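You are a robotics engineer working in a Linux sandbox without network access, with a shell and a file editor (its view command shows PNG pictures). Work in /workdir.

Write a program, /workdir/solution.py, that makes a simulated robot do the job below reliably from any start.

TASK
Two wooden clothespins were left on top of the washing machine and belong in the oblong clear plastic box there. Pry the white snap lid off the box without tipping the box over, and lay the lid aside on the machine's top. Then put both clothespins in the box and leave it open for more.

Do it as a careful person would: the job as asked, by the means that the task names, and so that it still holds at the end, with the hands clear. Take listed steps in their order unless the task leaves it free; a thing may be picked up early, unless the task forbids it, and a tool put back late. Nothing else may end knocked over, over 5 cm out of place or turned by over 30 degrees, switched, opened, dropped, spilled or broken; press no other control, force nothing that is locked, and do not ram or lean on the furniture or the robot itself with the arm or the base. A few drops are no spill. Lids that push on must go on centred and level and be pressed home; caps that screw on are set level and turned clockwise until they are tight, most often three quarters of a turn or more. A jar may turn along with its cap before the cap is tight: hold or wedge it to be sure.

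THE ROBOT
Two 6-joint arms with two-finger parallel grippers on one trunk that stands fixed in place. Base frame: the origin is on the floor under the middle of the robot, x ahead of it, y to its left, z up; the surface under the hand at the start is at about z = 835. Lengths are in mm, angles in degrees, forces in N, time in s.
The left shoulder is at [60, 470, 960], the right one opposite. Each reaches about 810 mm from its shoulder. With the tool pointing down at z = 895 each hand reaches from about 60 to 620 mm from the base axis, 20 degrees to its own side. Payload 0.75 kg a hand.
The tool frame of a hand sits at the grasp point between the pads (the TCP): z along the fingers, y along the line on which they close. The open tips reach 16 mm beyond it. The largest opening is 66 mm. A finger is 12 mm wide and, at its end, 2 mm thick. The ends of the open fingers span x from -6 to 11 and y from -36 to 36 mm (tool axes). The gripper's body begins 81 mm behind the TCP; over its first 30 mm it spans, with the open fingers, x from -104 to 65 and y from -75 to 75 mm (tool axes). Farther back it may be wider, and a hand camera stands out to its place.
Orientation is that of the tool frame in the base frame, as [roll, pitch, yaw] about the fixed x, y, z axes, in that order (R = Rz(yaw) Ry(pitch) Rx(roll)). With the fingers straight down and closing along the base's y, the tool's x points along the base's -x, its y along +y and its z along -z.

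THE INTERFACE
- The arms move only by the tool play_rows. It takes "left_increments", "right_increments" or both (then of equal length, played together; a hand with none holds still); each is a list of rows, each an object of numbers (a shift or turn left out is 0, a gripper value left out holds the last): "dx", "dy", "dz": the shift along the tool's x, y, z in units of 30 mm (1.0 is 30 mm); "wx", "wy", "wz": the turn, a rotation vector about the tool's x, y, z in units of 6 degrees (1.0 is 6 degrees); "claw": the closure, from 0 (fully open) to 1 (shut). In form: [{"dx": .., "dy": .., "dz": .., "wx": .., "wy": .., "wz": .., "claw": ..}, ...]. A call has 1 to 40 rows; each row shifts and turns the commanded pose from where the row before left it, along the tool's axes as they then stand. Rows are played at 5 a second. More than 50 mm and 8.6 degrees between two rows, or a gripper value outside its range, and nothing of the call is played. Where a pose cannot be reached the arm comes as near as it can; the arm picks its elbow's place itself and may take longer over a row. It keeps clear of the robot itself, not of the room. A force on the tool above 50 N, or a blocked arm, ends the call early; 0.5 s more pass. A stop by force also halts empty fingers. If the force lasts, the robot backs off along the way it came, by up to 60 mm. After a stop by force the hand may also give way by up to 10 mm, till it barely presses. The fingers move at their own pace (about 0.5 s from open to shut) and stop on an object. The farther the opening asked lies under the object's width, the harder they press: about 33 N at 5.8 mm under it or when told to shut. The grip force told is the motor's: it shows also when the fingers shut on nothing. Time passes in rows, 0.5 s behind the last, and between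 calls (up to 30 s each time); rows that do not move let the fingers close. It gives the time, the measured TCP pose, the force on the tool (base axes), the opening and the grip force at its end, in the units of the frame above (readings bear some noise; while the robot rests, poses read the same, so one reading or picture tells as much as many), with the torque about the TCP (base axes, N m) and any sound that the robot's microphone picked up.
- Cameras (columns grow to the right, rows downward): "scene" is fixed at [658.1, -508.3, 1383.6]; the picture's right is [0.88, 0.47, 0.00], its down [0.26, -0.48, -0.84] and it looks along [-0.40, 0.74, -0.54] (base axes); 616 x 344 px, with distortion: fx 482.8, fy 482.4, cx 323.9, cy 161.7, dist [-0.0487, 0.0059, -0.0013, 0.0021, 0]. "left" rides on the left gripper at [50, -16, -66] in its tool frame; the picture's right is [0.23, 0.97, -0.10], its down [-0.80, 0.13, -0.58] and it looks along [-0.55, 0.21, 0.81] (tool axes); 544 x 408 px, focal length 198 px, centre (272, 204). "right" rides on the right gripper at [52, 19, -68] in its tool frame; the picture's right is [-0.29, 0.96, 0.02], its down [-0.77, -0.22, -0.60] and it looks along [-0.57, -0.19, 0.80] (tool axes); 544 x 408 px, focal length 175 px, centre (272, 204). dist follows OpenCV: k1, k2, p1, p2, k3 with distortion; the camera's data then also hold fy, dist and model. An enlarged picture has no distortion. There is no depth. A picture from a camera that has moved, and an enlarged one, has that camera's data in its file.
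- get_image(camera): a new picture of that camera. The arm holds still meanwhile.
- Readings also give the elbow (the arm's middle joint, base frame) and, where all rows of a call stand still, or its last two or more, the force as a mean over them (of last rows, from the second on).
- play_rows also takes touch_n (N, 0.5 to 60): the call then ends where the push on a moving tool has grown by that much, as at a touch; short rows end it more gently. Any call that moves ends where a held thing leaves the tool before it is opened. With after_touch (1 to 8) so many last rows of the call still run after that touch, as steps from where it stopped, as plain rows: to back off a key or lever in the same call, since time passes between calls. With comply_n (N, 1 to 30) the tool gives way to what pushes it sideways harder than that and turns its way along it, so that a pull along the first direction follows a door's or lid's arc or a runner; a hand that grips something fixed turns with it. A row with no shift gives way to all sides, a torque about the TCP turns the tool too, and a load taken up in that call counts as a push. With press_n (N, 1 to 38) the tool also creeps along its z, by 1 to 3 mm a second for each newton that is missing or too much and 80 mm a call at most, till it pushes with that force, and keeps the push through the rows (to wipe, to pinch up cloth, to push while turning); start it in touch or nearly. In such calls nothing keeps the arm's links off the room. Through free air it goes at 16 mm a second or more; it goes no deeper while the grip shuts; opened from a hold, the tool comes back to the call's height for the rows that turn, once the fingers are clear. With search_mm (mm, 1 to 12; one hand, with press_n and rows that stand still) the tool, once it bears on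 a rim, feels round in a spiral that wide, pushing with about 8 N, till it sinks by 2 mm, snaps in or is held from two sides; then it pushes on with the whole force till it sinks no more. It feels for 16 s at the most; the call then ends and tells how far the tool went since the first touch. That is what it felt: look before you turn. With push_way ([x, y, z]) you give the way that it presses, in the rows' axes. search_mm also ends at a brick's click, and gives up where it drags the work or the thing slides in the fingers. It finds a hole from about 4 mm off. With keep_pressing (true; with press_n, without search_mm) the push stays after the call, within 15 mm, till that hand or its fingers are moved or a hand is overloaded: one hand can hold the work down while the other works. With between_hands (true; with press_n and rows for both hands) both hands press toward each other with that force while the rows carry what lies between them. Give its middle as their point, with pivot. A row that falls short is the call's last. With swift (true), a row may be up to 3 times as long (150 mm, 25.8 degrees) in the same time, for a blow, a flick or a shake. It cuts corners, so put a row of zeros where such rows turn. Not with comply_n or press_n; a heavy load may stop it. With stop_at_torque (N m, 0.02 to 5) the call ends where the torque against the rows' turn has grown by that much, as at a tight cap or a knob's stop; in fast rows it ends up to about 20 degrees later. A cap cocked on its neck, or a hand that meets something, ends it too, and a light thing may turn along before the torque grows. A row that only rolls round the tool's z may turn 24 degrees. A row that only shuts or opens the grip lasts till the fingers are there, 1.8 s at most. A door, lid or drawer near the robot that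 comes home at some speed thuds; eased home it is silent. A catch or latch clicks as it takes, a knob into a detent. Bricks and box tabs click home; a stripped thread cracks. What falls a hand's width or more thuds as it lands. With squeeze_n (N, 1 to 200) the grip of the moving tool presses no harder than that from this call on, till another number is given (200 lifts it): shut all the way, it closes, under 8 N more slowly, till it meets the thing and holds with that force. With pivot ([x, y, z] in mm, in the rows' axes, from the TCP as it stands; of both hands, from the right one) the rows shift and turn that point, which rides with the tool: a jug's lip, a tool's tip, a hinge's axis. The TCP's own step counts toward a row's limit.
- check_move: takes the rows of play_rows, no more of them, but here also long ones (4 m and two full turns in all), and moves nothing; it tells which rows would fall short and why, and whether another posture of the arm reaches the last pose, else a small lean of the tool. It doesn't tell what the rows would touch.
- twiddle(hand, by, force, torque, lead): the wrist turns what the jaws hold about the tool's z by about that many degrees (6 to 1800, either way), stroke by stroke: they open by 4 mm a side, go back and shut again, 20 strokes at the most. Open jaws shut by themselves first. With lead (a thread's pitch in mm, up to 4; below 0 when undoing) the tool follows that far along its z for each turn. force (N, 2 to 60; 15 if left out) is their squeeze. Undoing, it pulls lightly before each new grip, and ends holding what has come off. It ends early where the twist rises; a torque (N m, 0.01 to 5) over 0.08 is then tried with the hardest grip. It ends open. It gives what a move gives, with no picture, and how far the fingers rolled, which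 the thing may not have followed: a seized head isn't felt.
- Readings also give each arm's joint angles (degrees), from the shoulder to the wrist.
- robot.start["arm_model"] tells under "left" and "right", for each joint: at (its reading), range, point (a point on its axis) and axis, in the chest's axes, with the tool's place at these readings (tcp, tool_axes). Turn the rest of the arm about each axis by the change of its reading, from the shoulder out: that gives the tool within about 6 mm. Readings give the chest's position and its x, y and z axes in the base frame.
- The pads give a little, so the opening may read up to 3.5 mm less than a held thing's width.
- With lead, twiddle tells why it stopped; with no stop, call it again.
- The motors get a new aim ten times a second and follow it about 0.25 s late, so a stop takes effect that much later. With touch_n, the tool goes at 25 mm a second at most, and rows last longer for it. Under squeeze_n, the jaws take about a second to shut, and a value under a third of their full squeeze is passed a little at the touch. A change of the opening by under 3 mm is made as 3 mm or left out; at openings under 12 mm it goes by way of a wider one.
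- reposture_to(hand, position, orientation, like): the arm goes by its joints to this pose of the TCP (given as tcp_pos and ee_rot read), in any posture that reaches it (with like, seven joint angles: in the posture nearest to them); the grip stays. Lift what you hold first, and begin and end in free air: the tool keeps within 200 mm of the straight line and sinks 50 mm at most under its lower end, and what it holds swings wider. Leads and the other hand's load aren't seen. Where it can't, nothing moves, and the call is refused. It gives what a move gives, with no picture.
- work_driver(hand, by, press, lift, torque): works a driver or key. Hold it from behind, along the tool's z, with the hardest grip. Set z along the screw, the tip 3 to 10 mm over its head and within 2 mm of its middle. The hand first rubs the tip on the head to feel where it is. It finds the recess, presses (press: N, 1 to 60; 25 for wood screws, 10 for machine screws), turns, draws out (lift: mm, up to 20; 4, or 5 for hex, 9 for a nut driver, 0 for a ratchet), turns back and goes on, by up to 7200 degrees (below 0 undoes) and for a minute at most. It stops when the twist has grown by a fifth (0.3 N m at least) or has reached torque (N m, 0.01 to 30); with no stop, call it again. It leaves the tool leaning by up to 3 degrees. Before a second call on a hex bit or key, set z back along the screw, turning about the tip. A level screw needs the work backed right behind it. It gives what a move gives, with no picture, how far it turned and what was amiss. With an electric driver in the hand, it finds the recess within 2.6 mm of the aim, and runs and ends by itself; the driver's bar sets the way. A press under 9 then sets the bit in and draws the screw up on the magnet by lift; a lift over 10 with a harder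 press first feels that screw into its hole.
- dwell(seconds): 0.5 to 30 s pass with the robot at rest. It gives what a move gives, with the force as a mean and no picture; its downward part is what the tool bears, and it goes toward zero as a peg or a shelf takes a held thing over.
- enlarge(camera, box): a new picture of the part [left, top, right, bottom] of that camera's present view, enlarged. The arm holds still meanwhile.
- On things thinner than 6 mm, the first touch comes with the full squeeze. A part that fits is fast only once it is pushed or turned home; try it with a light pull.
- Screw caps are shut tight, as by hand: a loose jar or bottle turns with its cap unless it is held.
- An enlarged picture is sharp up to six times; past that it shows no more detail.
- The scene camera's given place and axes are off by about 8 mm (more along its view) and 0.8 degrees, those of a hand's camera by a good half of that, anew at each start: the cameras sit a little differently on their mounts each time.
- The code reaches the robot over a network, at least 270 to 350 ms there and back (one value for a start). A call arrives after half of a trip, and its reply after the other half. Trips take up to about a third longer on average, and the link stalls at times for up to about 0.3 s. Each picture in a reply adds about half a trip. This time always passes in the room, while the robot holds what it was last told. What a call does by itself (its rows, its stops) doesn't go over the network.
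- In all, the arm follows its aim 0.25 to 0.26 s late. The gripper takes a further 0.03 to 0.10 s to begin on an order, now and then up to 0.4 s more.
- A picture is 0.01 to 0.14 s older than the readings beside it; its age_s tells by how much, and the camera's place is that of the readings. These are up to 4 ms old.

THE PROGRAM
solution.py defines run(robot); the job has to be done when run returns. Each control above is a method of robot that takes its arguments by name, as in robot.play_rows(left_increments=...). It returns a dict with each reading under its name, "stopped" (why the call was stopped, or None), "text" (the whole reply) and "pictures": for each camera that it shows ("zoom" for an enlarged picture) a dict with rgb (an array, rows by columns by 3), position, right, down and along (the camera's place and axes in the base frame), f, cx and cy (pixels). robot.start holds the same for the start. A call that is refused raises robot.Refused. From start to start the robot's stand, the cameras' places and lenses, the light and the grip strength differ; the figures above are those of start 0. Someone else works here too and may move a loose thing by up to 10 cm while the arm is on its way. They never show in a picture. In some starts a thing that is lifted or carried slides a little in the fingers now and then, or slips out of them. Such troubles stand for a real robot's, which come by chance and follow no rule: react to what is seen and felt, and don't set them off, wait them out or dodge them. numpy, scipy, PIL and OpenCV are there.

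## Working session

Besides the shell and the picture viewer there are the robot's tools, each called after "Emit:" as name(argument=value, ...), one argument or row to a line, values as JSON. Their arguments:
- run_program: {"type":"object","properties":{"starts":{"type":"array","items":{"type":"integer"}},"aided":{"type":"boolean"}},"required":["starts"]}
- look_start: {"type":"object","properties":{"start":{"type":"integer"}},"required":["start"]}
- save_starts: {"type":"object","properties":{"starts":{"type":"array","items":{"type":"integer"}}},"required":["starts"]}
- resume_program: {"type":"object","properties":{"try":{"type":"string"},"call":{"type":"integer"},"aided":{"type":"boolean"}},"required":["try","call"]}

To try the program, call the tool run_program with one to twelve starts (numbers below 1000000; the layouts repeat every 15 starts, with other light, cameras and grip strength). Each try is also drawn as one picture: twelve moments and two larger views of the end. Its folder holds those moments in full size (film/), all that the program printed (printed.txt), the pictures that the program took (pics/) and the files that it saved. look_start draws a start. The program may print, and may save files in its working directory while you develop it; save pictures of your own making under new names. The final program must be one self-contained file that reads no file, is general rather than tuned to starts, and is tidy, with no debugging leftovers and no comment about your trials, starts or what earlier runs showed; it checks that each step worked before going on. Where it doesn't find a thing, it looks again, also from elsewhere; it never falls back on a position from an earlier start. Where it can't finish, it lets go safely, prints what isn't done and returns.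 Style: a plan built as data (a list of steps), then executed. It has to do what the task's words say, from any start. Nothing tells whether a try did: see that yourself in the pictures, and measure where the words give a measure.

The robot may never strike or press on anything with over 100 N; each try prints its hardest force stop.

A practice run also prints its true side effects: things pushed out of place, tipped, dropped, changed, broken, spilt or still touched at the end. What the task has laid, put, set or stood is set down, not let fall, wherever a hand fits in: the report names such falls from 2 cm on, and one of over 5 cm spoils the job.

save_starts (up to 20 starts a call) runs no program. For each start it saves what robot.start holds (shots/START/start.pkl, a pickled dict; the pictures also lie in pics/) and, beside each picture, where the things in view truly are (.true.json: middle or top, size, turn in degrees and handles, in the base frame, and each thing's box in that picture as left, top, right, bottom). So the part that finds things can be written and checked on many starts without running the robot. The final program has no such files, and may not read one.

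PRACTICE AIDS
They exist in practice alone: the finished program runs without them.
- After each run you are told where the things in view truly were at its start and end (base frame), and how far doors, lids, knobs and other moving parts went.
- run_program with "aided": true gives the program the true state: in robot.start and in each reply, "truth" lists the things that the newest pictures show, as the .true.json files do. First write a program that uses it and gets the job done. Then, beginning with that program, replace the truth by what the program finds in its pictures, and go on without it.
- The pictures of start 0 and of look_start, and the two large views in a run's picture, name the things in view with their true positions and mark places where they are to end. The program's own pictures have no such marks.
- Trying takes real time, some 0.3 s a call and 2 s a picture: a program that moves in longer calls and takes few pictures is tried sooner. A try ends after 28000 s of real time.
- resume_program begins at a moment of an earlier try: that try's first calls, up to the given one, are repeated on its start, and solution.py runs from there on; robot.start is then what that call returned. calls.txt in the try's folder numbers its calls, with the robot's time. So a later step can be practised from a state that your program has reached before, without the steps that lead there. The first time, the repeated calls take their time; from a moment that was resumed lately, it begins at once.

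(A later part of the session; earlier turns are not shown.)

Emit:
run_program(
  starts=[800,801,802,803,804,805,806,807,808,809,812,813],
)

```text
start 800: the program ran to its end; ended at 243 s after 123 calls; force stops 0; side effects: none; picture: runs/052_start800/film.png
truly, at the start (base frame, mm): food box middle [466.0, -48.0, 873.0], turned 91.0 degrees; wooden clothespin middle [502.0, 125.0, 851.0], turned 91.0 degrees; wooden clothespin middle [598.0, 135.0, 851.0], turned -159.0 degrees; lid middle [466.0, -48.0, 900.0], turned 91.0 degrees; washing machine program dial middle [341.0, -25.0, 771.0], turned to -0.0 degrees (shut 0.0, open 315.0); washing machine power button middle [352.0, -180.0, 755.0], slid to -0.0 (shut 0.0, open 2.0); washing machine soap drawer middle [429.0, 157.0, 764.0], slid to 0.0 (shut 0.0, open 200.0); washing machine start button middle [354.0, -285.0, 755.0], slid to -0.0 (shut 0.0, open 2.0)
truly, at the end (base frame, mm): food box middle [467.0, -51.0, 873.0], turned 90.0 degrees; wooden clothespin middle [472.0, -60.0, 855.0], turned 72.0 degrees; food box top [467.0, -51.0, 849.0], turned 90.0 degrees; wooden clothespin middle [476.0, -67.0, 867.0], turned 95.0 degrees; washing machine start button middle [354.0, -285.0, 755.0], slid to -0.0 (shut 0.0, open 2.0); washing machine power button middle [352.0, -180.0, 755.0], slid to -0.0 (shut 0.0, open 2.0); washing machine soap drawer middle [429.0, 157.0, 764.0], slid to 0.0 (shut 0.0, open 200.0); washing machine program dial middle [341.0, -25.0, 771.0], turned to -0.0 degrees (shut 0.0, open 315.0); lid middle [598.0, -161.0, 862.0], turned 92.0 degrees
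truly, parts that move: washing machine program dial turns from 0 (shut) to 315 (open) degrees: -0 at the start, -0 to -0 on the way, -0 at the end; washing machine power button slides from 0 (shut) to 2 (open) mm: -0 at the start, -0 to -0 on the way, -0 at the end; washing machine soap drawer slides from 0 (shut) to 200 (open) mm: 0 at the start, 0 to 0 on the way, 0 at the end; washing machine start button slides from 0 (shut) to 2 (open) mm: -0 at the start, -0 to -0 on the way, -0 at the end; tumble dryer start button slides from 0 (shut) to 2 (open) mm: -0 at the start, -0 to -0 on the way, -0 at the end; hot tap turns from 0 (shut) to 85 (open) degrees: 0 at the start, 0 to 0 on the way, 0 at the end
Done: the lid lies aside and both clothespins are in the open box.

start 801: the program ran to its end; ended at 203 s after 96 calls; force stops 0; side effects: none; picture: runs/052_start801/film.png
truly, at the start (base frame, mm): food box middle [438.0, -86.0, 871.0], turned 92.0 degrees; wooden clothespin middle [472.0, 88.0, 849.0], turned 92.0 degrees; wooden clothespin middle [564.0, 85.0, 849.0], turned 178.0 degrees; lid middle [438.0, -86.0, 898.0], turned 92.0 degrees; washing machine program dial middle [313.0, -65.0, 769.0], turned to -0.0 degrees (shut 0.0, open 315.0); washing machine power button middle [327.0, -220.0, 753.0], slid to -0.0 (shut 0.0, open 2.0); washing machine soap drawer middle [398.0, 118.0, 762.0], slid to 0.0 (shut 0.0, open 200.0); washing machine start button middle [330.0, -325.0, 753.0], slid to -0.0 (shut 0.0, open 2.0); tumble dryer start button middle [289.0, 304.0, 753.0], slid to -0.0 (shut 0.0, open 2.0)
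truly, at the end (base frame, mm): food box middle [437.0, -91.0, 871.0], turned 91.0 degrees; wooden clothespin middle [448.0, -104.0, 853.0], turned 88.0 degrees; food box top [437.0, -91.0, 846.0], turned 91.0 degrees; wooden clothespin middle [433.0, -105.0, 853.0], turned 88.0 degrees; washing machine power button middle [327.0, -220.0, 753.0], slid to -0.0 (shut 0.0, open 2.0); washing machine start button middle [330.0, -325.0, 753.0], slid to -0.0 (shut 0.0, open 2.0); tumble dryer power button middle [285.0, 409.0, 753.0], slid to -0.0 (shut 0.0, open 2.0); washing machine program dial middle [313.0, -65.0, 769.0], turned to -0.0 degrees (shut 0.0, open 315.0); washing machine soap drawer middle [398.0, 118.0, 762.0], slid to 0.0 (shut 0.0, open 200.0); lid middle [565.0, -158.0, 859.0], turned 91.0 degrees; tumble dryer program dial middle [272.0, 564.0, 769.0], turned to -0.0 degrees (shut 0.0, open 315.0)
truly, parts that move: washing machine program dial turns from 0 (shut) to 315 (open) degrees: -0 at the start, -0 to -0 on the way, -0 at the end; washing machine power button slides from 0 (shut) to 2 (open) mm: -0 at the start, -0 to -0 on the way, -0 at the end; washing machine soap drawer slides from 0 (shut) to 200 (open) mm: 0 at the start, 0 to 0 on the way, 0 at the end; washing machine start button slides from 0 (shut) to 2 (open) mm: -0 at the start, -0 to -0 on the way, -0 at the end; tumble dryer start button slides from 0 (shut) to 2 (open) mm: -0 at the start, -0 to -0 on the way, -0 at the end; tumble dryer power button slides from 0 (shut) to 2 (open) mm: -0 at the start, -0 to -0 on the way, -0 at the end; tumble dryer program dial turns from 0 (shut) to 315 (open) degrees: -0 at the start, -0 to -0 on the way, -0 at the end
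Done: the lid lies aside and both clothespins are in the open box.

start 802: the program ran to its end; ended at 233 s after 114 calls; force stops 1, the hardest at 50 N; side effects: none; picture: runs/052_start802/film.png
truly, at the start (base frame, mm): food box middle [421.0, -63.0, 880.0], turned 90.0 degrees; wooden clothespin middle [463.0, 109.0, 857.0], turned 90.0 degrees; wooden clothespin middle [562.0, 110.0, 857.0], turned 168.0 degrees; lid middle [421.0, -63.0, 909.0], turned 90.0 degrees; washing machine program dial middle [297.0, -37.0, 777.0], turned to -0.0 degrees (shut 0.0, open 315.0); washing machine soap drawer middle [390.0, 143.0, 770.0], slid to 0.0 (shut 0.0, open 200.0); washing machine power button middle [304.0, -192.0, 761.0], slid to -0.0 (shut 0.0, open 2.0); washing machine start button middle [303.0, -297.0, 761.0], slid to -0.0 (shut 0.0, open 2.0); tumble dryer start button middle [288.0, 333.0, 761.0], slid to -0.0 (shut 0.0, open 2.0)
truly, at the end (base frame, mm): food box middle [417.0, -58.0, 880.0], turned 91.0 degrees; wooden clothespin middle [431.0, -54.0, 861.0], turned 89.0 degrees; food box top [417.0, -58.0, 854.0], turned 91.0 degrees; wooden clothespin middle [430.0, -59.0, 875.0], turned 96.0 degrees; washing machine start button middle [303.0, -297.0, 761.0], slid to -0.0 (shut 0.0, open 2.0); washing machine power button middle [304.0, -192.0, 761.0], slid to -0.0 (shut 0.0, open 2.0); tumble dryer start button middle [288.0, 333.0, 761.0], slid to -0.0 (shut 0.0, open 2.0); washing machine soap drawer middle [390.0, 143.0, 770.0], slid to 0.0 (shut 0.0, open 200.0); washing machine program dial middle [297.0, -37.0, 777.0], turned to -0.0 degrees (shut 0.0, open 315.0); tumble dryer power button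 middle [289.0, 438.0, 761.0], slid to -0.0 (shut 0.0, open 2.0); lid middle [548.0, -146.0, 868.0], turned 90.0 degrees
truly, parts that move: washing machine program dial turns from 0 (shut) to 315 (open) degrees: -0 at the start, -0 to -0 on the way, -0 at the end; washing machine soap drawer slides from 0 (shut) to 200 (open) mm: 0 at the start, 0 to 0 on the way, 0 at the end; washing machine power button slides from 0 (shut) to 2 (open) mm: -0 at the start, -0 to -0 on the way, -0 at the end; washing machine start button slides from 0 (shut) to 2 (open) mm: -0 at the start, -0 to -0 on the way, -0 at the end; tumble dryer start button slides from 0 (shut) to 2 (open) mm: -0 at the start, -0 to -0 on the way, -0 at the end; tumble dryer power button slides from 0 (shut) to 2 (open) mm: -0 at the start, -0 to -0 on the way, -0 at the end
Could not pick the clothespin up: a move ended early (stopped in row 1 (left hand): the force on the tool passed its limit at 50 N (the readings are from after the stop); the commanded pose is now the measured one).
Done: the lid lies aside and both clothespins are in the open box.

start 803: the program ran to its end; ended at 189 s after 92 calls; force stops 0; side effects: none; picture: runs/052_start803/film.png
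truly, at the start (base frame, mm): food box middle [406.0, 41.0, 883.0], turned 97.0 degrees; wooden clothespin middle [425.0, 217.0, 861.0], turned 97.0 degrees; wooden clothespin middle [519.0, 212.0, 861.0], turned 167.0 degrees; lid middle [406.0, 41.0, 910.0], turned 97.0 degrees; washing machine program dial middle [279.0, 51.0, 781.0], turned to -0.0 degrees (shut 0.0, open 315.0); washing machine soap drawer middle [349.0, 241.0, 774.0], slid to 0.0 (shut 0.0, open 200.0); washing machine power button middle [306.0, -102.0, 765.0], slid to -0.0 (shut 0.0, open 2.0); washing machine start button middle [318.0, -206.0, 765.0], slid to -0.0 (shut 0.0, open 2.0)
truly, at the end (base frame, mm): food box middle [403.0, 38.0, 883.0], turned 97.0 degrees; wooden clothespin middle [401.0, 33.0, 865.0], turned 83.0 degrees; food box top [403.0, 38.0, 858.0], turned 97.0 degrees; wooden clothespin middle [415.0, 37.0, 875.0], turned 116.0 degrees; washing machine start button middle [318.0, -206.0, 765.0], slid to -0.0 (shut 0.0, open 2.0); washing machine soap drawer middle [349.0, 241.0, 774.0], slid to 0.0 (shut 0.0, open 200.0); washing machine power button middle [306.0, -102.0, 765.0], slid to -0.0 (shut 0.0, open 2.0); washing machine program dial middle [279.0, 51.0, 781.0], turned to -0.0 degrees (shut 0.0, open 315.0); lid middle [536.0, -15.0, 872.0], turned 97.0 degrees
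truly, parts that move: washing machine program dial turns from 0 (shut) to 315 (open) degrees: -0 at the start, -0 to -0 on the way, -0 at the end; washing machine soap drawer slides from 0 (shut) to 200 (open) mm: 0 at the start, 0 to 0 on the way, 0 at the end; washing machine power button slides from 0 (shut) to 2 (open) mm: -0 at the start, -0 to -0 on the way, -0 at the end; washing machine start button slides from 0 (shut) to 2 (open) mm: -0 at the start, -0 to -0 on the way, -0 at the end
Done: the lid lies aside and both clothespins are in the open box.

start 804: the program ran to its end; ended at 256 s after 129 calls; force stops 0; side effects: none; picture: runs/052_start804/film.png
truly, at the start (base frame, mm): food box middle [439.0, -58.0, 887.0], turned 91.0 degrees; wooden clothespin middle [475.0, 115.0, 864.0], turned 91.0 degrees; wooden clothespin middle [569.0, 109.0, 864.0], turned -166.0 degrees; lid middle [439.0, -58.0, 916.0], turned 91.0 degrees; washing machine program dial middle [314.0, -36.0, 784.0], turned to -0.0 degrees (shut 0.0, open 315.0); washing machine soap drawer middle [401.0, 146.0, 777.0], slid to 0.0 (shut 0.0, open 200.0); washing machine power button middle [326.0, -191.0, 768.0], slid to -0.0 (shut 0.0, open 2.0); tumble dryer start button middle [293.0, 333.0, 768.0], slid to -0.0 (shut 0.0, open 2.0); washing machine start button middle [329.0, -296.0, 768.0], slid to -0.0 (shut 0.0, open 2.0)
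truly, at the end (base frame, mm): food box middle [436.0, -62.0, 887.0], turned 91.0 degrees; wooden clothespin middle [434.0, -79.0, 868.0], turned 90.0 degrees; food box top [436.0, -62.0, 862.0], turned 91.0 degrees; wooden clothespin middle [434.0, -71.0, 882.0], turned 91.0 degrees; tumble dryer start button middle [293.0, 333.0, 768.0], slid to -0.0 (shut 0.0, open 2.0); washing machine power button middle [326.0, -191.0, 768.0], slid to -0.0 (shut 0.0, open 2.0); washing machine start button middle [329.0, -296.0, 768.0], slid to -0.0 (shut 0.0, open 2.0); washing machine soap drawer middle [401.0, 146.0, 777.0], slid to 0.0 (shut 0.0, open 200.0); tumble dryer power button middle [291.0, 438.0, 768.0], slid to -0.0 (shut 0.0, open 2.0); washing machine program dial middle [314.0, -36.0, 784.0], turned to -0.0 degrees (shut 0.0, open 315.0); lid middle [568.0, -139.0, 876.0], turned 88.0 degrees
truly, parts that move: washing machine program dial turns from 0 (shut) to 315 (open) degrees: -0 at the start, -0 to -0 on the way, -0 at the end; washing machine soap drawer slides from 0 (shut) to 200 (open) mm: 0 at the start, 0 to 0 on the way, 0 at the end; washing machine power button slides from 0 (shut) to 2 (open) mm: -0 at the start, -0 to -0 on the way, -0 at the end; tumble dryer start button slides from 0 (shut) to 2 (open) mm: -0 at the start, -0 to -0 on the way, -0 at the end; washing machine start button slides from 0 (shut) to 2 (open) mm: -0 at the start, -0 to -0 on the way, -0 at the end; tumble dryer power button slides from 0 (shut) to 2 (open) mm: -0 at the start, -0 to -0 on the way, -0 at the end
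Done: the lid lies aside and both clothespins are in the open box.

start 805: the program ran to its end; ended at 242 s after 114 calls; force stops 0; side effects: none; picture: runs/052_start805/film.png
truly, at the start (base frame, mm): food box middle [454.0, -101.0, 874.0], turned 86.0 degrees; wooden clothespin middle [508.0, 68.0, 852.0], turned 86.0 degrees; wooden clothespin middle [605.0, 56.0, 852.0], turned -176.0 degrees; lid middle [454.0, -101.0, 902.0], turned 86.0 degrees; washing machine program dial middle [332.0, -66.0, 772.0], turned to -0.0 degrees (shut 0.0, open 315.0); washing machine power button middle [328.0, -221.0, 756.0], slid to -0.0 (shut 0.0, open 2.0); washing machine soap drawer middle [438.0, 106.0, 765.0], slid to 0.0 (shut 0.0, open 200.0); washing machine start button middle [320.0, -326.0, 756.0], slid to -0.0 (shut 0.0, open 2.0)
truly, at the end (base frame, mm): food box middle [449.0, -99.0, 874.0], turned 87.0 degrees; wooden clothespin middle [448.0, -94.0, 856.0], turned 86.0 degrees; food box top [449.0, -99.0, 849.0], turned 87.0 degrees; wooden clothespin middle [472.0, -104.0, 856.0], turned 89.0 degrees; washing machine power button middle [328.0, -221.0, 756.0], slid to -0.0 (shut 0.0, open 2.0); washing machine start button middle [320.0, -326.0, 756.0], slid to -0.0 (shut 0.0, open 2.0); washing machine program dial middle [332.0, -66.0, 772.0], turned to -0.0 degrees (shut 0.0, open 315.0); washing machine soap drawer middle [438.0, 106.0, 765.0], slid to 0.0 (shut 0.0, open 200.0); lid middle [574.0, -186.0, 863.0], turned 86.0 degrees
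truly, parts that move: washing machine program dial turns from 0 (shut) to 315 (open) degrees: -0 at the start, -0 to -0 on the way, -0 at the end; washing machine power button slides from 0 (shut) to 2 (open) mm: -0 at the start, -0 to -0 on the way, -0 at the end; washing machine soap drawer slides from 0 (shut) to 200 (open) mm: 0 at the start, 0 to 0 on the way, 0 at the end; washing machine start button slides from 0 (shut) to 2 (open) mm: -0 at the start, -0 to -0 on the way, -0 at the end; tumble dryer start button slides from 0 (shut) to 2 (open) mm: -0 at the start, -0 to -0 on the way, -0 at the end
Could not set the fingers down around the clothespin: the hand's camera does not see it where it was.
Done: the lid lies aside and both clothespins are in the open box.

start 806: the program ran to its end; ended at 193 s after 94 calls; force stops 0; side effects: none; picture: runs/052_start806/film.png
truly, at the start (base frame, mm): food box middle [451.0, -56.0, 883.0], turned 96.0 degrees; wooden clothespin middle [472.0, 119.0, 861.0], turned 96.0 degrees; wooden clothespin middle [545.0, 130.0, 861.0], turned -173.0 degrees; lid middle [451.0, -56.0, 911.0], turned 96.0 degrees; washing machine soap drawer middle [396.0, 144.0, 774.0], slid to 0.0 (shut 0.0, open 200.0); washing machine program dial middle [324.0, -45.0, 780.0], turned to -0.0 degrees (shut 0.0, open 315.0); washing machine power button middle [349.0, -198.0, 764.0], slid to -0.0 (shut 0.0, open 2.0); tumble dryer start button middle [272.0, 322.0, 764.0], slid to -0.0 (shut 0.0, open 2.0); washing machine start button middle [361.0, -303.0, 764.0], slid to -0.0 (shut 0.0, open 2.0)
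truly, at the end (base frame, mm): food box middle [450.0, -58.0, 883.0], turned 96.0 degrees; wooden clothespin middle [453.0, -72.0, 865.0], turned 95.0 degrees; food box top [450.0, -58.0, 858.0], turned 96.0 degrees; wooden clothespin middle [454.0, -74.0, 878.0], turned 89.0 degrees; washing machine power button middle [349.0, -198.0, 764.0], slid to -0.0 (shut 0.0, open 2.0); washing machine start button middle [361.0, -303.0, 764.0], slid to -0.0 (shut 0.0, open 2.0); washing machine soap drawer middle [396.0, 144.0, 774.0], slid to 0.0 (shut 0.0, open 200.0); washing machine program dial middle [324.0, -45.0, 780.0], turned to -0.0 degrees (shut 0.0, open 315.0); lid middle [583.0, -118.0, 872.0], turned 95.0 degrees; tumble dryer program dial middle [236.0, 579.0, 780.0], turned to -0.0 degrees (shut 0.0, open 315.0)
truly, parts that move: washing machine soap drawer slides from 0 (shut) to 200 (open) mm: 0 at the start, 0 to 0 on the way, 0 at the end; washing machine program dial turns from 0 (shut) to 315 (open) degrees: -0 at the start, -0 to -0 on the way, -0 at the end; washing machine power button slides from 0 (shut) to 2 (open) mm: -0 at the start, -0 to -0 on the way, -0 at the end; tumble dryer start button slides from 0 (shut) to 2 (open) mm: -0 at the start, -0 to -0 on the way, -0 at the end; washing machine start button slides from 0 (shut) to 2 (open) mm: -0 at the start, -0 to -0 on the way, -0 at the end; tumble dryer program dial turns from 0 (shut) to 315 (open) degrees: -0 at the start, -0 to -0 on the way, -0 at the end; tumble dryer power button slides from 0 (shut) to 2 (open) mm: -0 at the start, -0 to -0 on the way, -0 at the end
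Done: the lid lies aside and both clothespins are in the open box.

start 807: the program ran to its end; ended at 217 s after 106 calls; force stops 0; side effects: none; picture: runs/052_start807/film.png
truly, at the start (base frame, mm): food box middle [480.0, -64.0, 880.0], turned 93.0 degrees; wooden clothespin middle [510.0, 111.0, 858.0], turned 93.0 degrees; wooden clothespin middle [605.0, 120.0, 858.0], turned -166.0 degrees; lid middle [480.0, -64.0, 908.0], turned 93.0 degrees; washing machine program dial middle [355.0, -46.0, 778.0], turned to -0.0 degrees (shut 0.0, open 315.0); washing machine power button middle [372.0, -200.0, 762.0], slid to -0.0 (shut 0.0, open 2.0); washing machine soap drawer middle [435.0, 140.0, 771.0], slid to 0.0 (shut 0.0, open 200.0); washing machine start button middle [378.0, -305.0, 762.0], slid to -0.0 (shut 0.0, open 2.0)
truly, at the end (base frame, mm): food box middle [489.0, -56.0, 880.0], turned 92.0 degrees; wooden clothespin middle [501.0, -68.0, 862.0], turned 83.0 degrees; food box top [489.0, -56.0, 855.0], turned 92.0 degrees; wooden clothespin middle [504.0, -64.0, 874.0], turned 97.0 degrees; washing machine power button middle [372.0, -200.0, 762.0], slid to -0.0 (shut 0.0, open 2.0); washing machine start button middle [378.0, -305.0, 762.0], slid to -0.0 (shut 0.0, open 2.0); washing machine program dial middle [355.0, -46.0, 778.0], turned to -0.0 degrees (shut 0.0, open 315.0); washing machine soap drawer middle [435.0, 140.0, 771.0], slid to 0.0 (shut 0.0, open 200.0); lid middle [609.0, -125.0, 869.0], turned 92.0 degrees
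truly, parts that move: washing machine program dial turns from 0 (shut) to 315 (open) degrees: -0 at the start, -0 to -0 on the way, -0 at the end; washing machine power button slides from 0 (shut) to 2 (open) mm: -0 at the start, -0 to -0 on the way, -0 at the end; washing machine soap drawer slides from 0 (shut) to 200 (open) mm: 0 at the start, 0 to 0 on the way, 0 at the end; washing machine start button slides from 0 (shut) to 2 (open) mm: -0 at the start, -0 to -0 on the way, -0 at the end; tumble dryer start button slides from 0 (shut) to 2 (open) mm: -0 at the start, -0 to -0 on the way, -0 at the end
Done: the lid lies aside and both clothespins are in the open box.

start 808: the program ran to its end; ended at 202 s after 94 calls; force stops 0; side effects: none; picture: runs/052_start808/film.png
truly, at the start (base frame, mm): food box middle [461.0, -64.0, 875.0], turned 96.0 degrees; wooden clothespin middle [482.0, 112.0, 853.0], turned 96.0 degrees; wooden clothespin middle [580.0, 114.0, 853.0], turned 173.0 degrees; lid middle [461.0, -64.0, 903.0], turned 96.0 degrees; washing machine program dial middle [335.0, -53.0, 773.0], turned to -0.0 degrees (shut 0.0, open 315.0); washing machine soap drawer middle [405.0, 136.0, 766.0], slid to 0.0 (shut 0.0, open 200.0); washing machine power button middle [360.0, -206.0, 757.0], slid to -0.0 (shut 0.0, open 2.0); washing machine start button middle [372.0, -311.0, 757.0], slid to -0.0 (shut 0.0, open 2.0); tumble dryer start button middle [281.0, 313.0, 757.0], slid to -0.0 (shut 0.0, open 2.0)
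truly, at the end (base frame, mm): food box middle [458.0, -66.0, 875.0], turned 99.0 degrees; wooden clothespin middle [472.0, -78.0, 857.0], turned 93.0 degrees; food box top [458.0, -66.0, 850.0], turned 99.0 degrees; wooden clothespin middle [449.0, -70.0, 857.0], turned 81.0 degrees; washing machine power button middle [360.0, -206.0, 757.0], slid to -0.0 (shut 0.0, open 2.0); washing machine start button middle [372.0, -311.0, 757.0], slid to -0.0 (shut 0.0, open 2.0); washing machine soap drawer middle [405.0, 136.0, 766.0], slid to 0.0 (shut 0.0, open 200.0); washing machine program dial middle [335.0, -53.0, 773.0], turned to -0.0 degrees (shut 0.0, open 315.0); lid middle [586.0, -131.0, 864.0], turned 97.0 degrees; tumble dryer program dial middle [244.0, 571.0, 773.0], turned to -0.0 degrees (shut 0.0, open 315.0)
truly, parts that move: washing machine program dial turns from 0 (shut) to 315 (open) degrees: -0 at the start, -0 to -0 on the way, -0 at the end; washing machine soap drawer slides from 0 (shut) to 200 (open) mm: 0 at the start, 0 to 0 on the way, 0 at the end; washing machine power button slides from 0 (shut) to 2 (open) mm: -0 at the start, -0 to -0 on the way, -0 at the end; washing machine start button slides from 0 (shut) to 2 (open) mm: -0 at the start, -0 to -0 on the way, -0 at the end; tumble dryer start button slides from 0 (shut) to 2 (open) mm: -0 at the start, -0 to -0 on the way, -0 at the end; tumble dryer power button slides from 0 (shut) to 2 (open) mm: -0 at the start, -0 to -0 on the way, -0 at the end; tumble dryer program dial turns from 0 (shut) to 315 (open) degrees: -0 at the start, -0 to -0 on the way, -0 at the end
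Done: the lid lies aside and both clothespins are in the open box.

start 809: the program ran to its end; ended at 238 s after 116 calls; force stops 0; side effects: none; picture: runs/052_start809/film.png
truly, at the start (base frame, mm): food box middle [477.0, -41.0, 879.0], turned 94.0 degrees; wooden clothespin middle [504.0, 134.0, 857.0], turned 94.0 degrees; wooden clothespin middle [580.0, 147.0, 857.0], turned -180.0 degrees; lid middle [477.0, -41.0, 907.0], turned 94.0 degrees; washing machine program dial middle [351.0, -25.0, 776.0], turned to -0.0 degrees (shut 0.0, open 315.0); washing machine power button middle [370.0, -179.0, 760.0], slid to -0.0 (shut 0.0, open 2.0); washing machine soap drawer middle [429.0, 162.0, 770.0], slid to 0.0 (shut 0.0, open 200.0); washing machine start button middle [378.0, -284.0, 760.0], slid to -0.0 (shut 0.0, open 2.0); tumble dryer start button middle [311.0, 343.0, 760.0], slid to -0.0 (shut 0.0, open 2.0)
truly, at the end (base frame, mm): food box middle [472.0, -46.0, 879.0], turned 99.0 degrees; wooden clothespin middle [470.0, -63.0, 861.0], turned 98.0 degrees; food box top [472.0, -46.0, 854.0], turned 99.0 degrees; wooden clothespin middle [470.0, -55.0, 873.0], turned 101.0 degrees; tumble dryer start button middle [311.0, 343.0, 760.0], slid to -0.0 (shut 0.0, open 2.0); washing machine start button middle [378.0, -284.0, 760.0], slid to -0.0 (shut 0.0, open 2.0); washing machine power button middle [370.0, -179.0, 760.0], slid to -0.0 (shut 0.0, open 2.0); washing machine soap drawer middle [429.0, 162.0, 770.0], slid to 0.0 (shut 0.0, open 200.0); tumble dryer power button middle [304.0, 448.0, 760.0], slid to -0.0 (shut 0.0, open 2.0); washing machine program dial middle [351.0, -25.0, 776.0], turned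 to -0.0 degrees (shut 0.0, open 315.0)
truly, parts that move: washing machine program dial turns from 0 (shut) to 315 (open) degrees: -0 at the start, -0 to -0 on the way, -0 at the end; washing machine power button slides from 0 (shut) to 2 (open) mm: -0 at the start, -0 to -0 on the way, -0 at the end; washing machine soap drawer slides from 0 (shut) to 200 (open) mm: 0 at the start, 0 to 0 on the way, 0 at the end; washing machine start button slides from 0 (shut) to 2 (open) mm: -0 at the start, -0 to -0 on the way, -0 at the end; tumble dryer start button slides from 0 (shut) to 2 (open) mm: -0 at the start, -0 to -0 on the way, -0 at the end; tumble dryer power button slides from 0 (shut) to 2 (open) mm: -0 at the start, -0 to -0 on the way, -0 at the end
Done: the lid lies aside and both clothespins are in the open box.

start 812: the program ran to its end; ended at 266 s after 146 calls; force stops 0; side effects: none; picture: runs/052_start812/film.png
truly, at the start (base frame, mm): food box middle [434.0, -131.0, 887.0], turned 85.0 degrees; wooden clothespin middle [488.0, 38.0, 864.0], turned 85.0 degrees; wooden clothespin middle [573.0, 15.0, 864.0], turned -178.0 degrees; lid middle [434.0, -131.0, 915.0], turned 85.0 degrees; washing machine soap drawer middle [418.0, 77.0, 777.0], slid to 0.0 (shut 0.0, open 200.0); washing machine program dial middle [312.0, -96.0, 784.0], turned to -0.0 degrees (shut 0.0, open 315.0); washing machine power button middle [308.0, -251.0, 768.0], slid to -0.0 (shut 0.0, open 2.0); washing machine start button middle [300.0, -356.0, 768.0], slid to -0.0 (shut 0.0, open 2.0); tumble dryer start button middle [330.0, 274.0, 768.0], slid to -0.0 (shut 0.0, open 2.0)
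truly, at the end (base frame, mm): food box middle [433.0, -127.0, 887.0], turned 85.0 degrees; wooden clothespin middle [439.0, -139.0, 868.0], turned 81.0 degrees; food box top [433.0, -127.0, 861.0], turned 85.0 degrees; wooden clothespin middle [416.0, -123.0, 868.0], turned -95.0 degrees; washing machine power button middle [308.0, -251.0, 768.0], slid to -0.0 (shut 0.0, open 2.0); tumble dryer start button middle [330.0, 274.0, 768.0], slid to -0.0 (shut 0.0, open 2.0); washing machine start button middle [300.0, -356.0, 768.0], slid to -0.0 (shut 0.0, open 2.0); washing machine program dial middle [312.0, -96.0, 784.0], turned to -0.0 degrees (shut 0.0, open 315.0); tumble dryer power button middle [338.0, 379.0, 768.0], slid to -0.0 (shut 0.0, open 2.0); lid middle [545.0, -226.0, 875.0], turned 85.0 degrees; washing machine soap drawer middle [418.0, 77.0, 777.0], slid to 0.0 (shut 0.0, open 200.0); tumble dryer program dial middle [343.0, 534.0, 784.0], turned to -0.0 degrees (shut 0.0, open 315.0)
truly, parts that move: washing machine soap drawer slides from 0 (shut) to 200 (open) mm: 0 at the start, 0 to 0 on the way, 0 at the end; washing machine program dial turns from 0 (shut) to 315 (open) degrees: -0 at the start, -0 to -0 on the way, -0 at the end; washing machine power button slides from 0 (shut) to 2 (open) mm: -0 at the start, -0 to -0 on the way, -0 at the end; washing machine start button slides from 0 (shut) to 2 (open) mm: -0 at the start, -0 to -0 on the way, -0 at the end; tumble dryer start button slides from 0 (shut) to 2 (open) mm: -0 at the start, -0 to -0 on the way, -0 at the end; tumble dryer power button slides from 0 (shut) to 2 (open) mm: -0 at the start, -0 to -0 on the way, -0 at the end; tumble dryer program dial turns from 0 (shut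) to 315 (open) degrees: -0 at the start, -0 to -0 on the way, -0 at the end
Could not pick the clothespin up: a move ended early (stopped in row 6 (right hand): the held thing left the tool; the commanded pose is now the measured one).
Done: the lid lies aside and both clothespins are in the open box.

start 813: the program ran to its end; ended at 234 s after 120 calls; force stops 0; side effects: none; picture: runs/052_start813/film.png
truly, at the start (base frame, mm): food box middle [430.0, -175.0, 885.0], turned 84.0 degrees; wooden clothespin middle [487.0, -8.0, 862.0], turned 84.0 degrees; wooden clothespin middle [584.0, -25.0, 862.0], turned 179.0 degrees; lid middle [430.0, -175.0, 914.0], turned 84.0 degrees; hand towel middle [613.0, 461.0, 867.0], its own corners [[742.0, 346.0, 858.0], [745.0, 354.0, 865.0], [749.0, 361.0, 871.0], [728.0, 347.0, 875.0]], 26% lying open; tumble dryer program dial middle [352.0, 491.0, 782.0], turned to -0.0 degrees (shut 0.0, open 315.0); washing machine power button middle [301.0, -293.0, 766.0], slid to -0.0 (shut 0.0, open 2.0); tumble dryer power button middle [344.0, 336.0, 766.0], slid to -0.0 (shut 0.0, open 2.0); washing machine program dial middle [308.0, -138.0, 782.0], turned to -0.0 degrees (shut 0.0, open 315.0); tumble dryer water tank middle [453.0, 665.0, 774.0], slid to 0.0 (shut 0.0, open 200.0)
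truly, at the end (base frame, mm): food box middle [430.0, -175.0, 885.0], turned 85.0 degrees; wooden clothespin middle [432.0, -171.0, 866.0], turned 84.0 degrees; food box top [430.0, -175.0, 859.0], turned 85.0 degrees; wooden clothespin middle [433.0, -171.0, 880.0], turned -96.0 degrees; washing machine power button middle [301.0, -293.0, 766.0], slid to -0.0 (shut 0.0, open 2.0); washing machine program dial middle [308.0, -138.0, 782.0], turned to -0.0 degrees (shut 0.0, open 315.0); tumble dryer power button middle [344.0, 336.0, 766.0], slid to -0.0 (shut 0.0, open 2.0); washing machine start button middle [290.0, -398.0, 766.0], slid to -0.0 (shut 0.0, open 2.0); lid middle [542.0, -269.0, 874.0], turned 86.0 degrees; tumble dryer program dial middle [352.0, 491.0, 782.0], turned to -0.0 degrees (shut 0.0, open 315.0); washing machine soap drawer middle [418.0, 32.0, 775.0], slid to 0.0 (shut 0.0, open 200.0)
truly, parts that move: tumble dryer program dial turns from 0 (shut) to 315 (open) degrees: -0 at the start, -0 to -0 on the way, -0 at the end; washing machine power button slides from 0 (shut) to 2 (open) mm: -0 at the start, -0 to -0 on the way, -0 at the end; tumble dryer power button slides from 0 (shut) to 2 (open) mm: -0 at the start, -0 to -0 on the way, -0 at the end; washing machine program dial turns from 0 (shut) to 315 (open) degrees: -0 at the start, -0 to -0 on the way, -0 at the end; tumble dryer water tank slides from 0 (shut) to 200 (open) mm: 0 at the start, 0 to 0 on the way, 0 at the end; washing machine soap drawer slides from 0 (shut) to 200 (open) mm: 0 at the start, 0 to 0 on the way, 0 at the end; washing machine start button slides from 0 (shut) to 2 (open) mm: -0 at the start, -0 to -0 on the way, -0 at the end
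Done: the lid lies aside and both clothespins are in the open box.
```

```bash
cd /workdir; cmp solution.py /tmp/solution_f4.py && echo same && python - <<'E'
import cv2,glob,numpy as np
ims=[]
for r in sorted(glob.glob('runs/052_*')):
    im=cv2.resize(cv2.imread(sorted(glob.glob(r+'/film/*.png'))[-1]),(440,246)); cv2.putText(im,r[-3:],(5,20),0,.7,(0,255,255),2); ims.append(im)
cv2.imwrite('/tmp/ends.png',np.vstack([np.hstack(ims[i:i+4]) for i in(0,4,8)]))
E
```

```text
same
```

View /workdir/runs/052_start809/film.png

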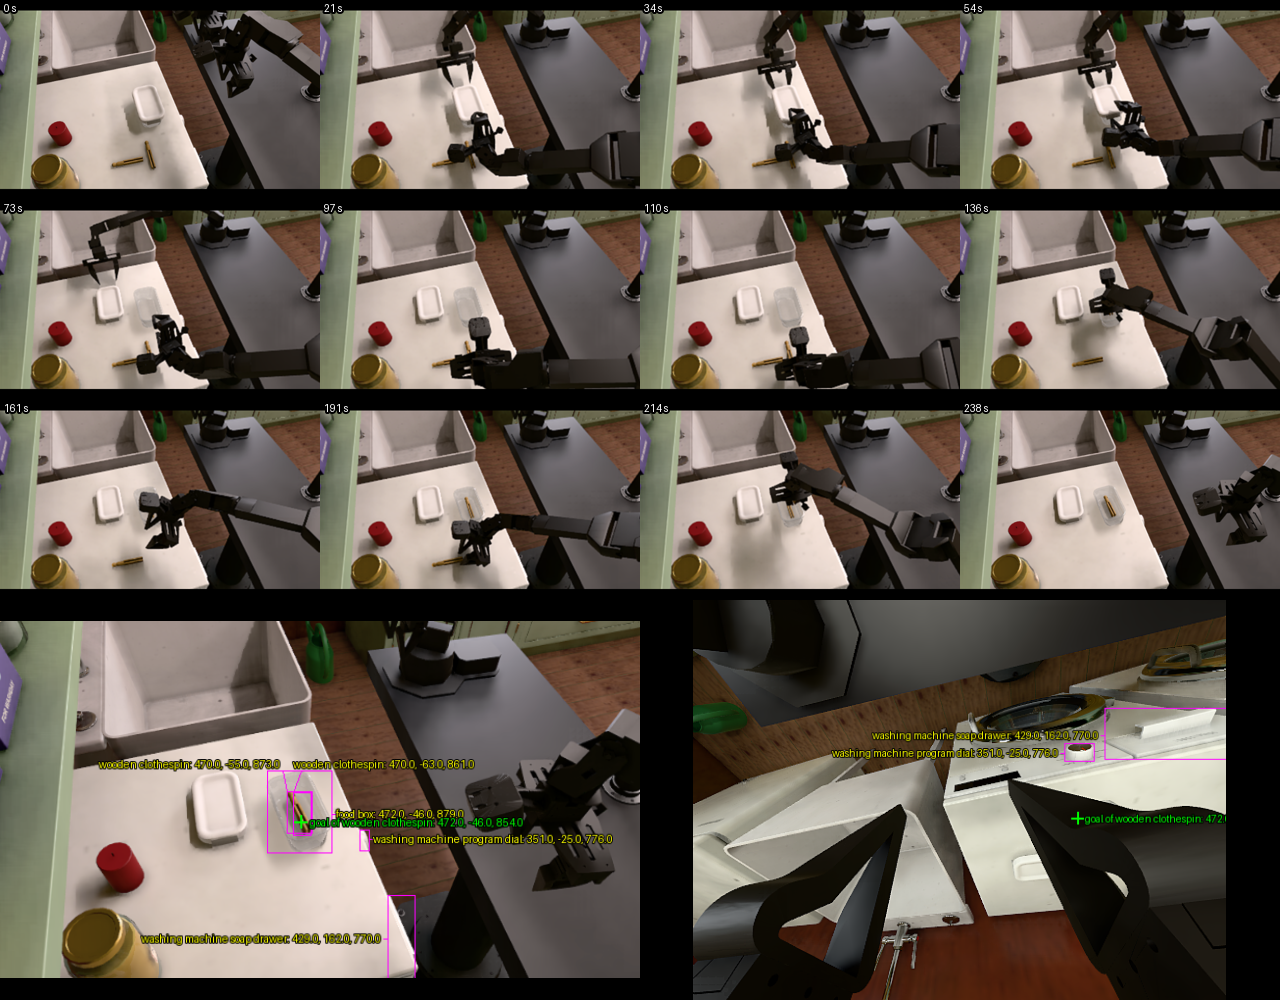

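View /tmp/ends.png

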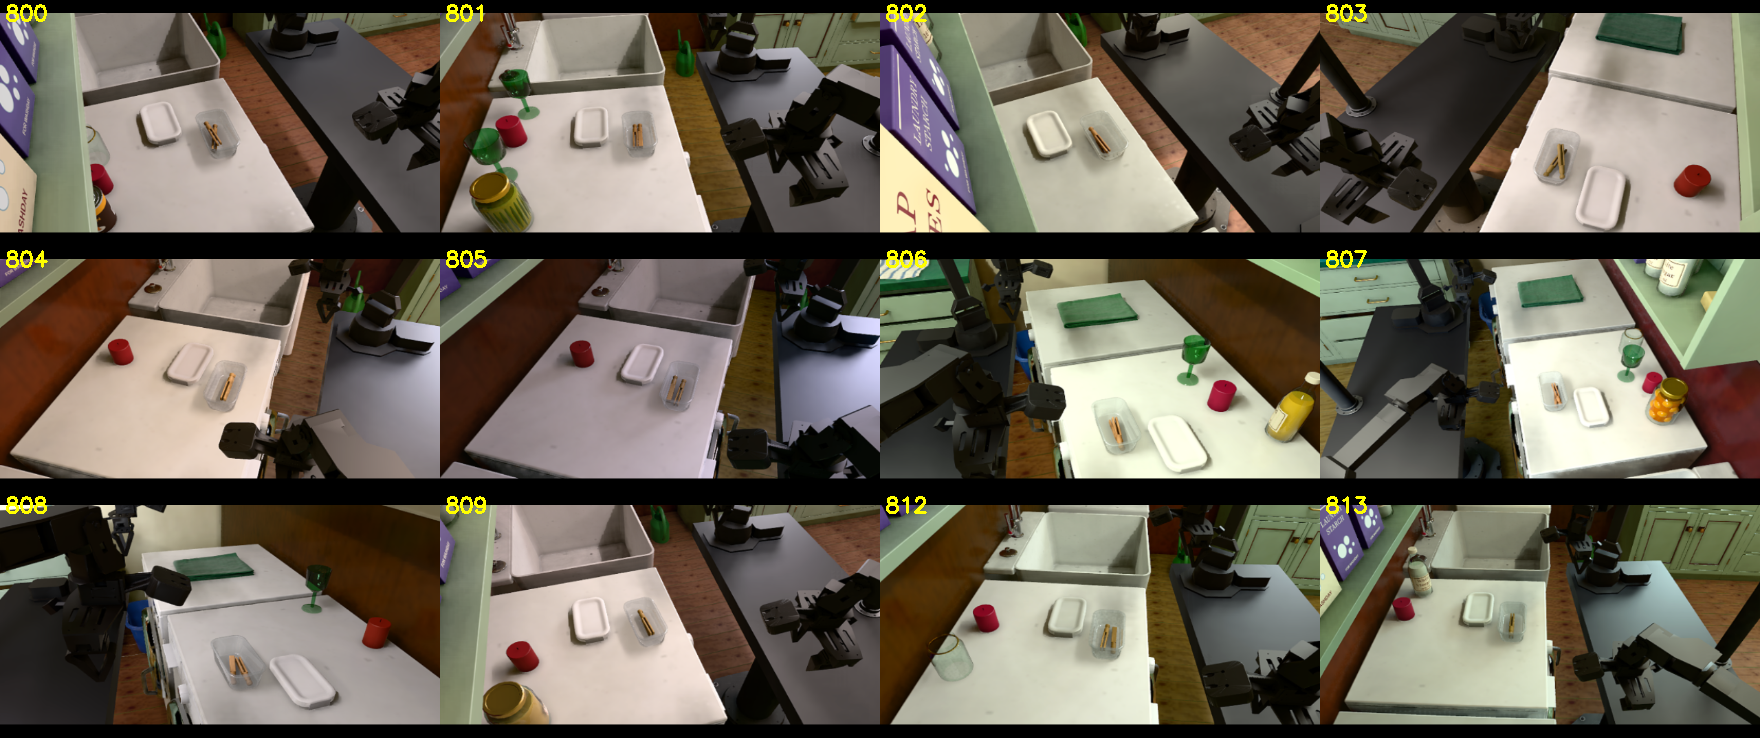

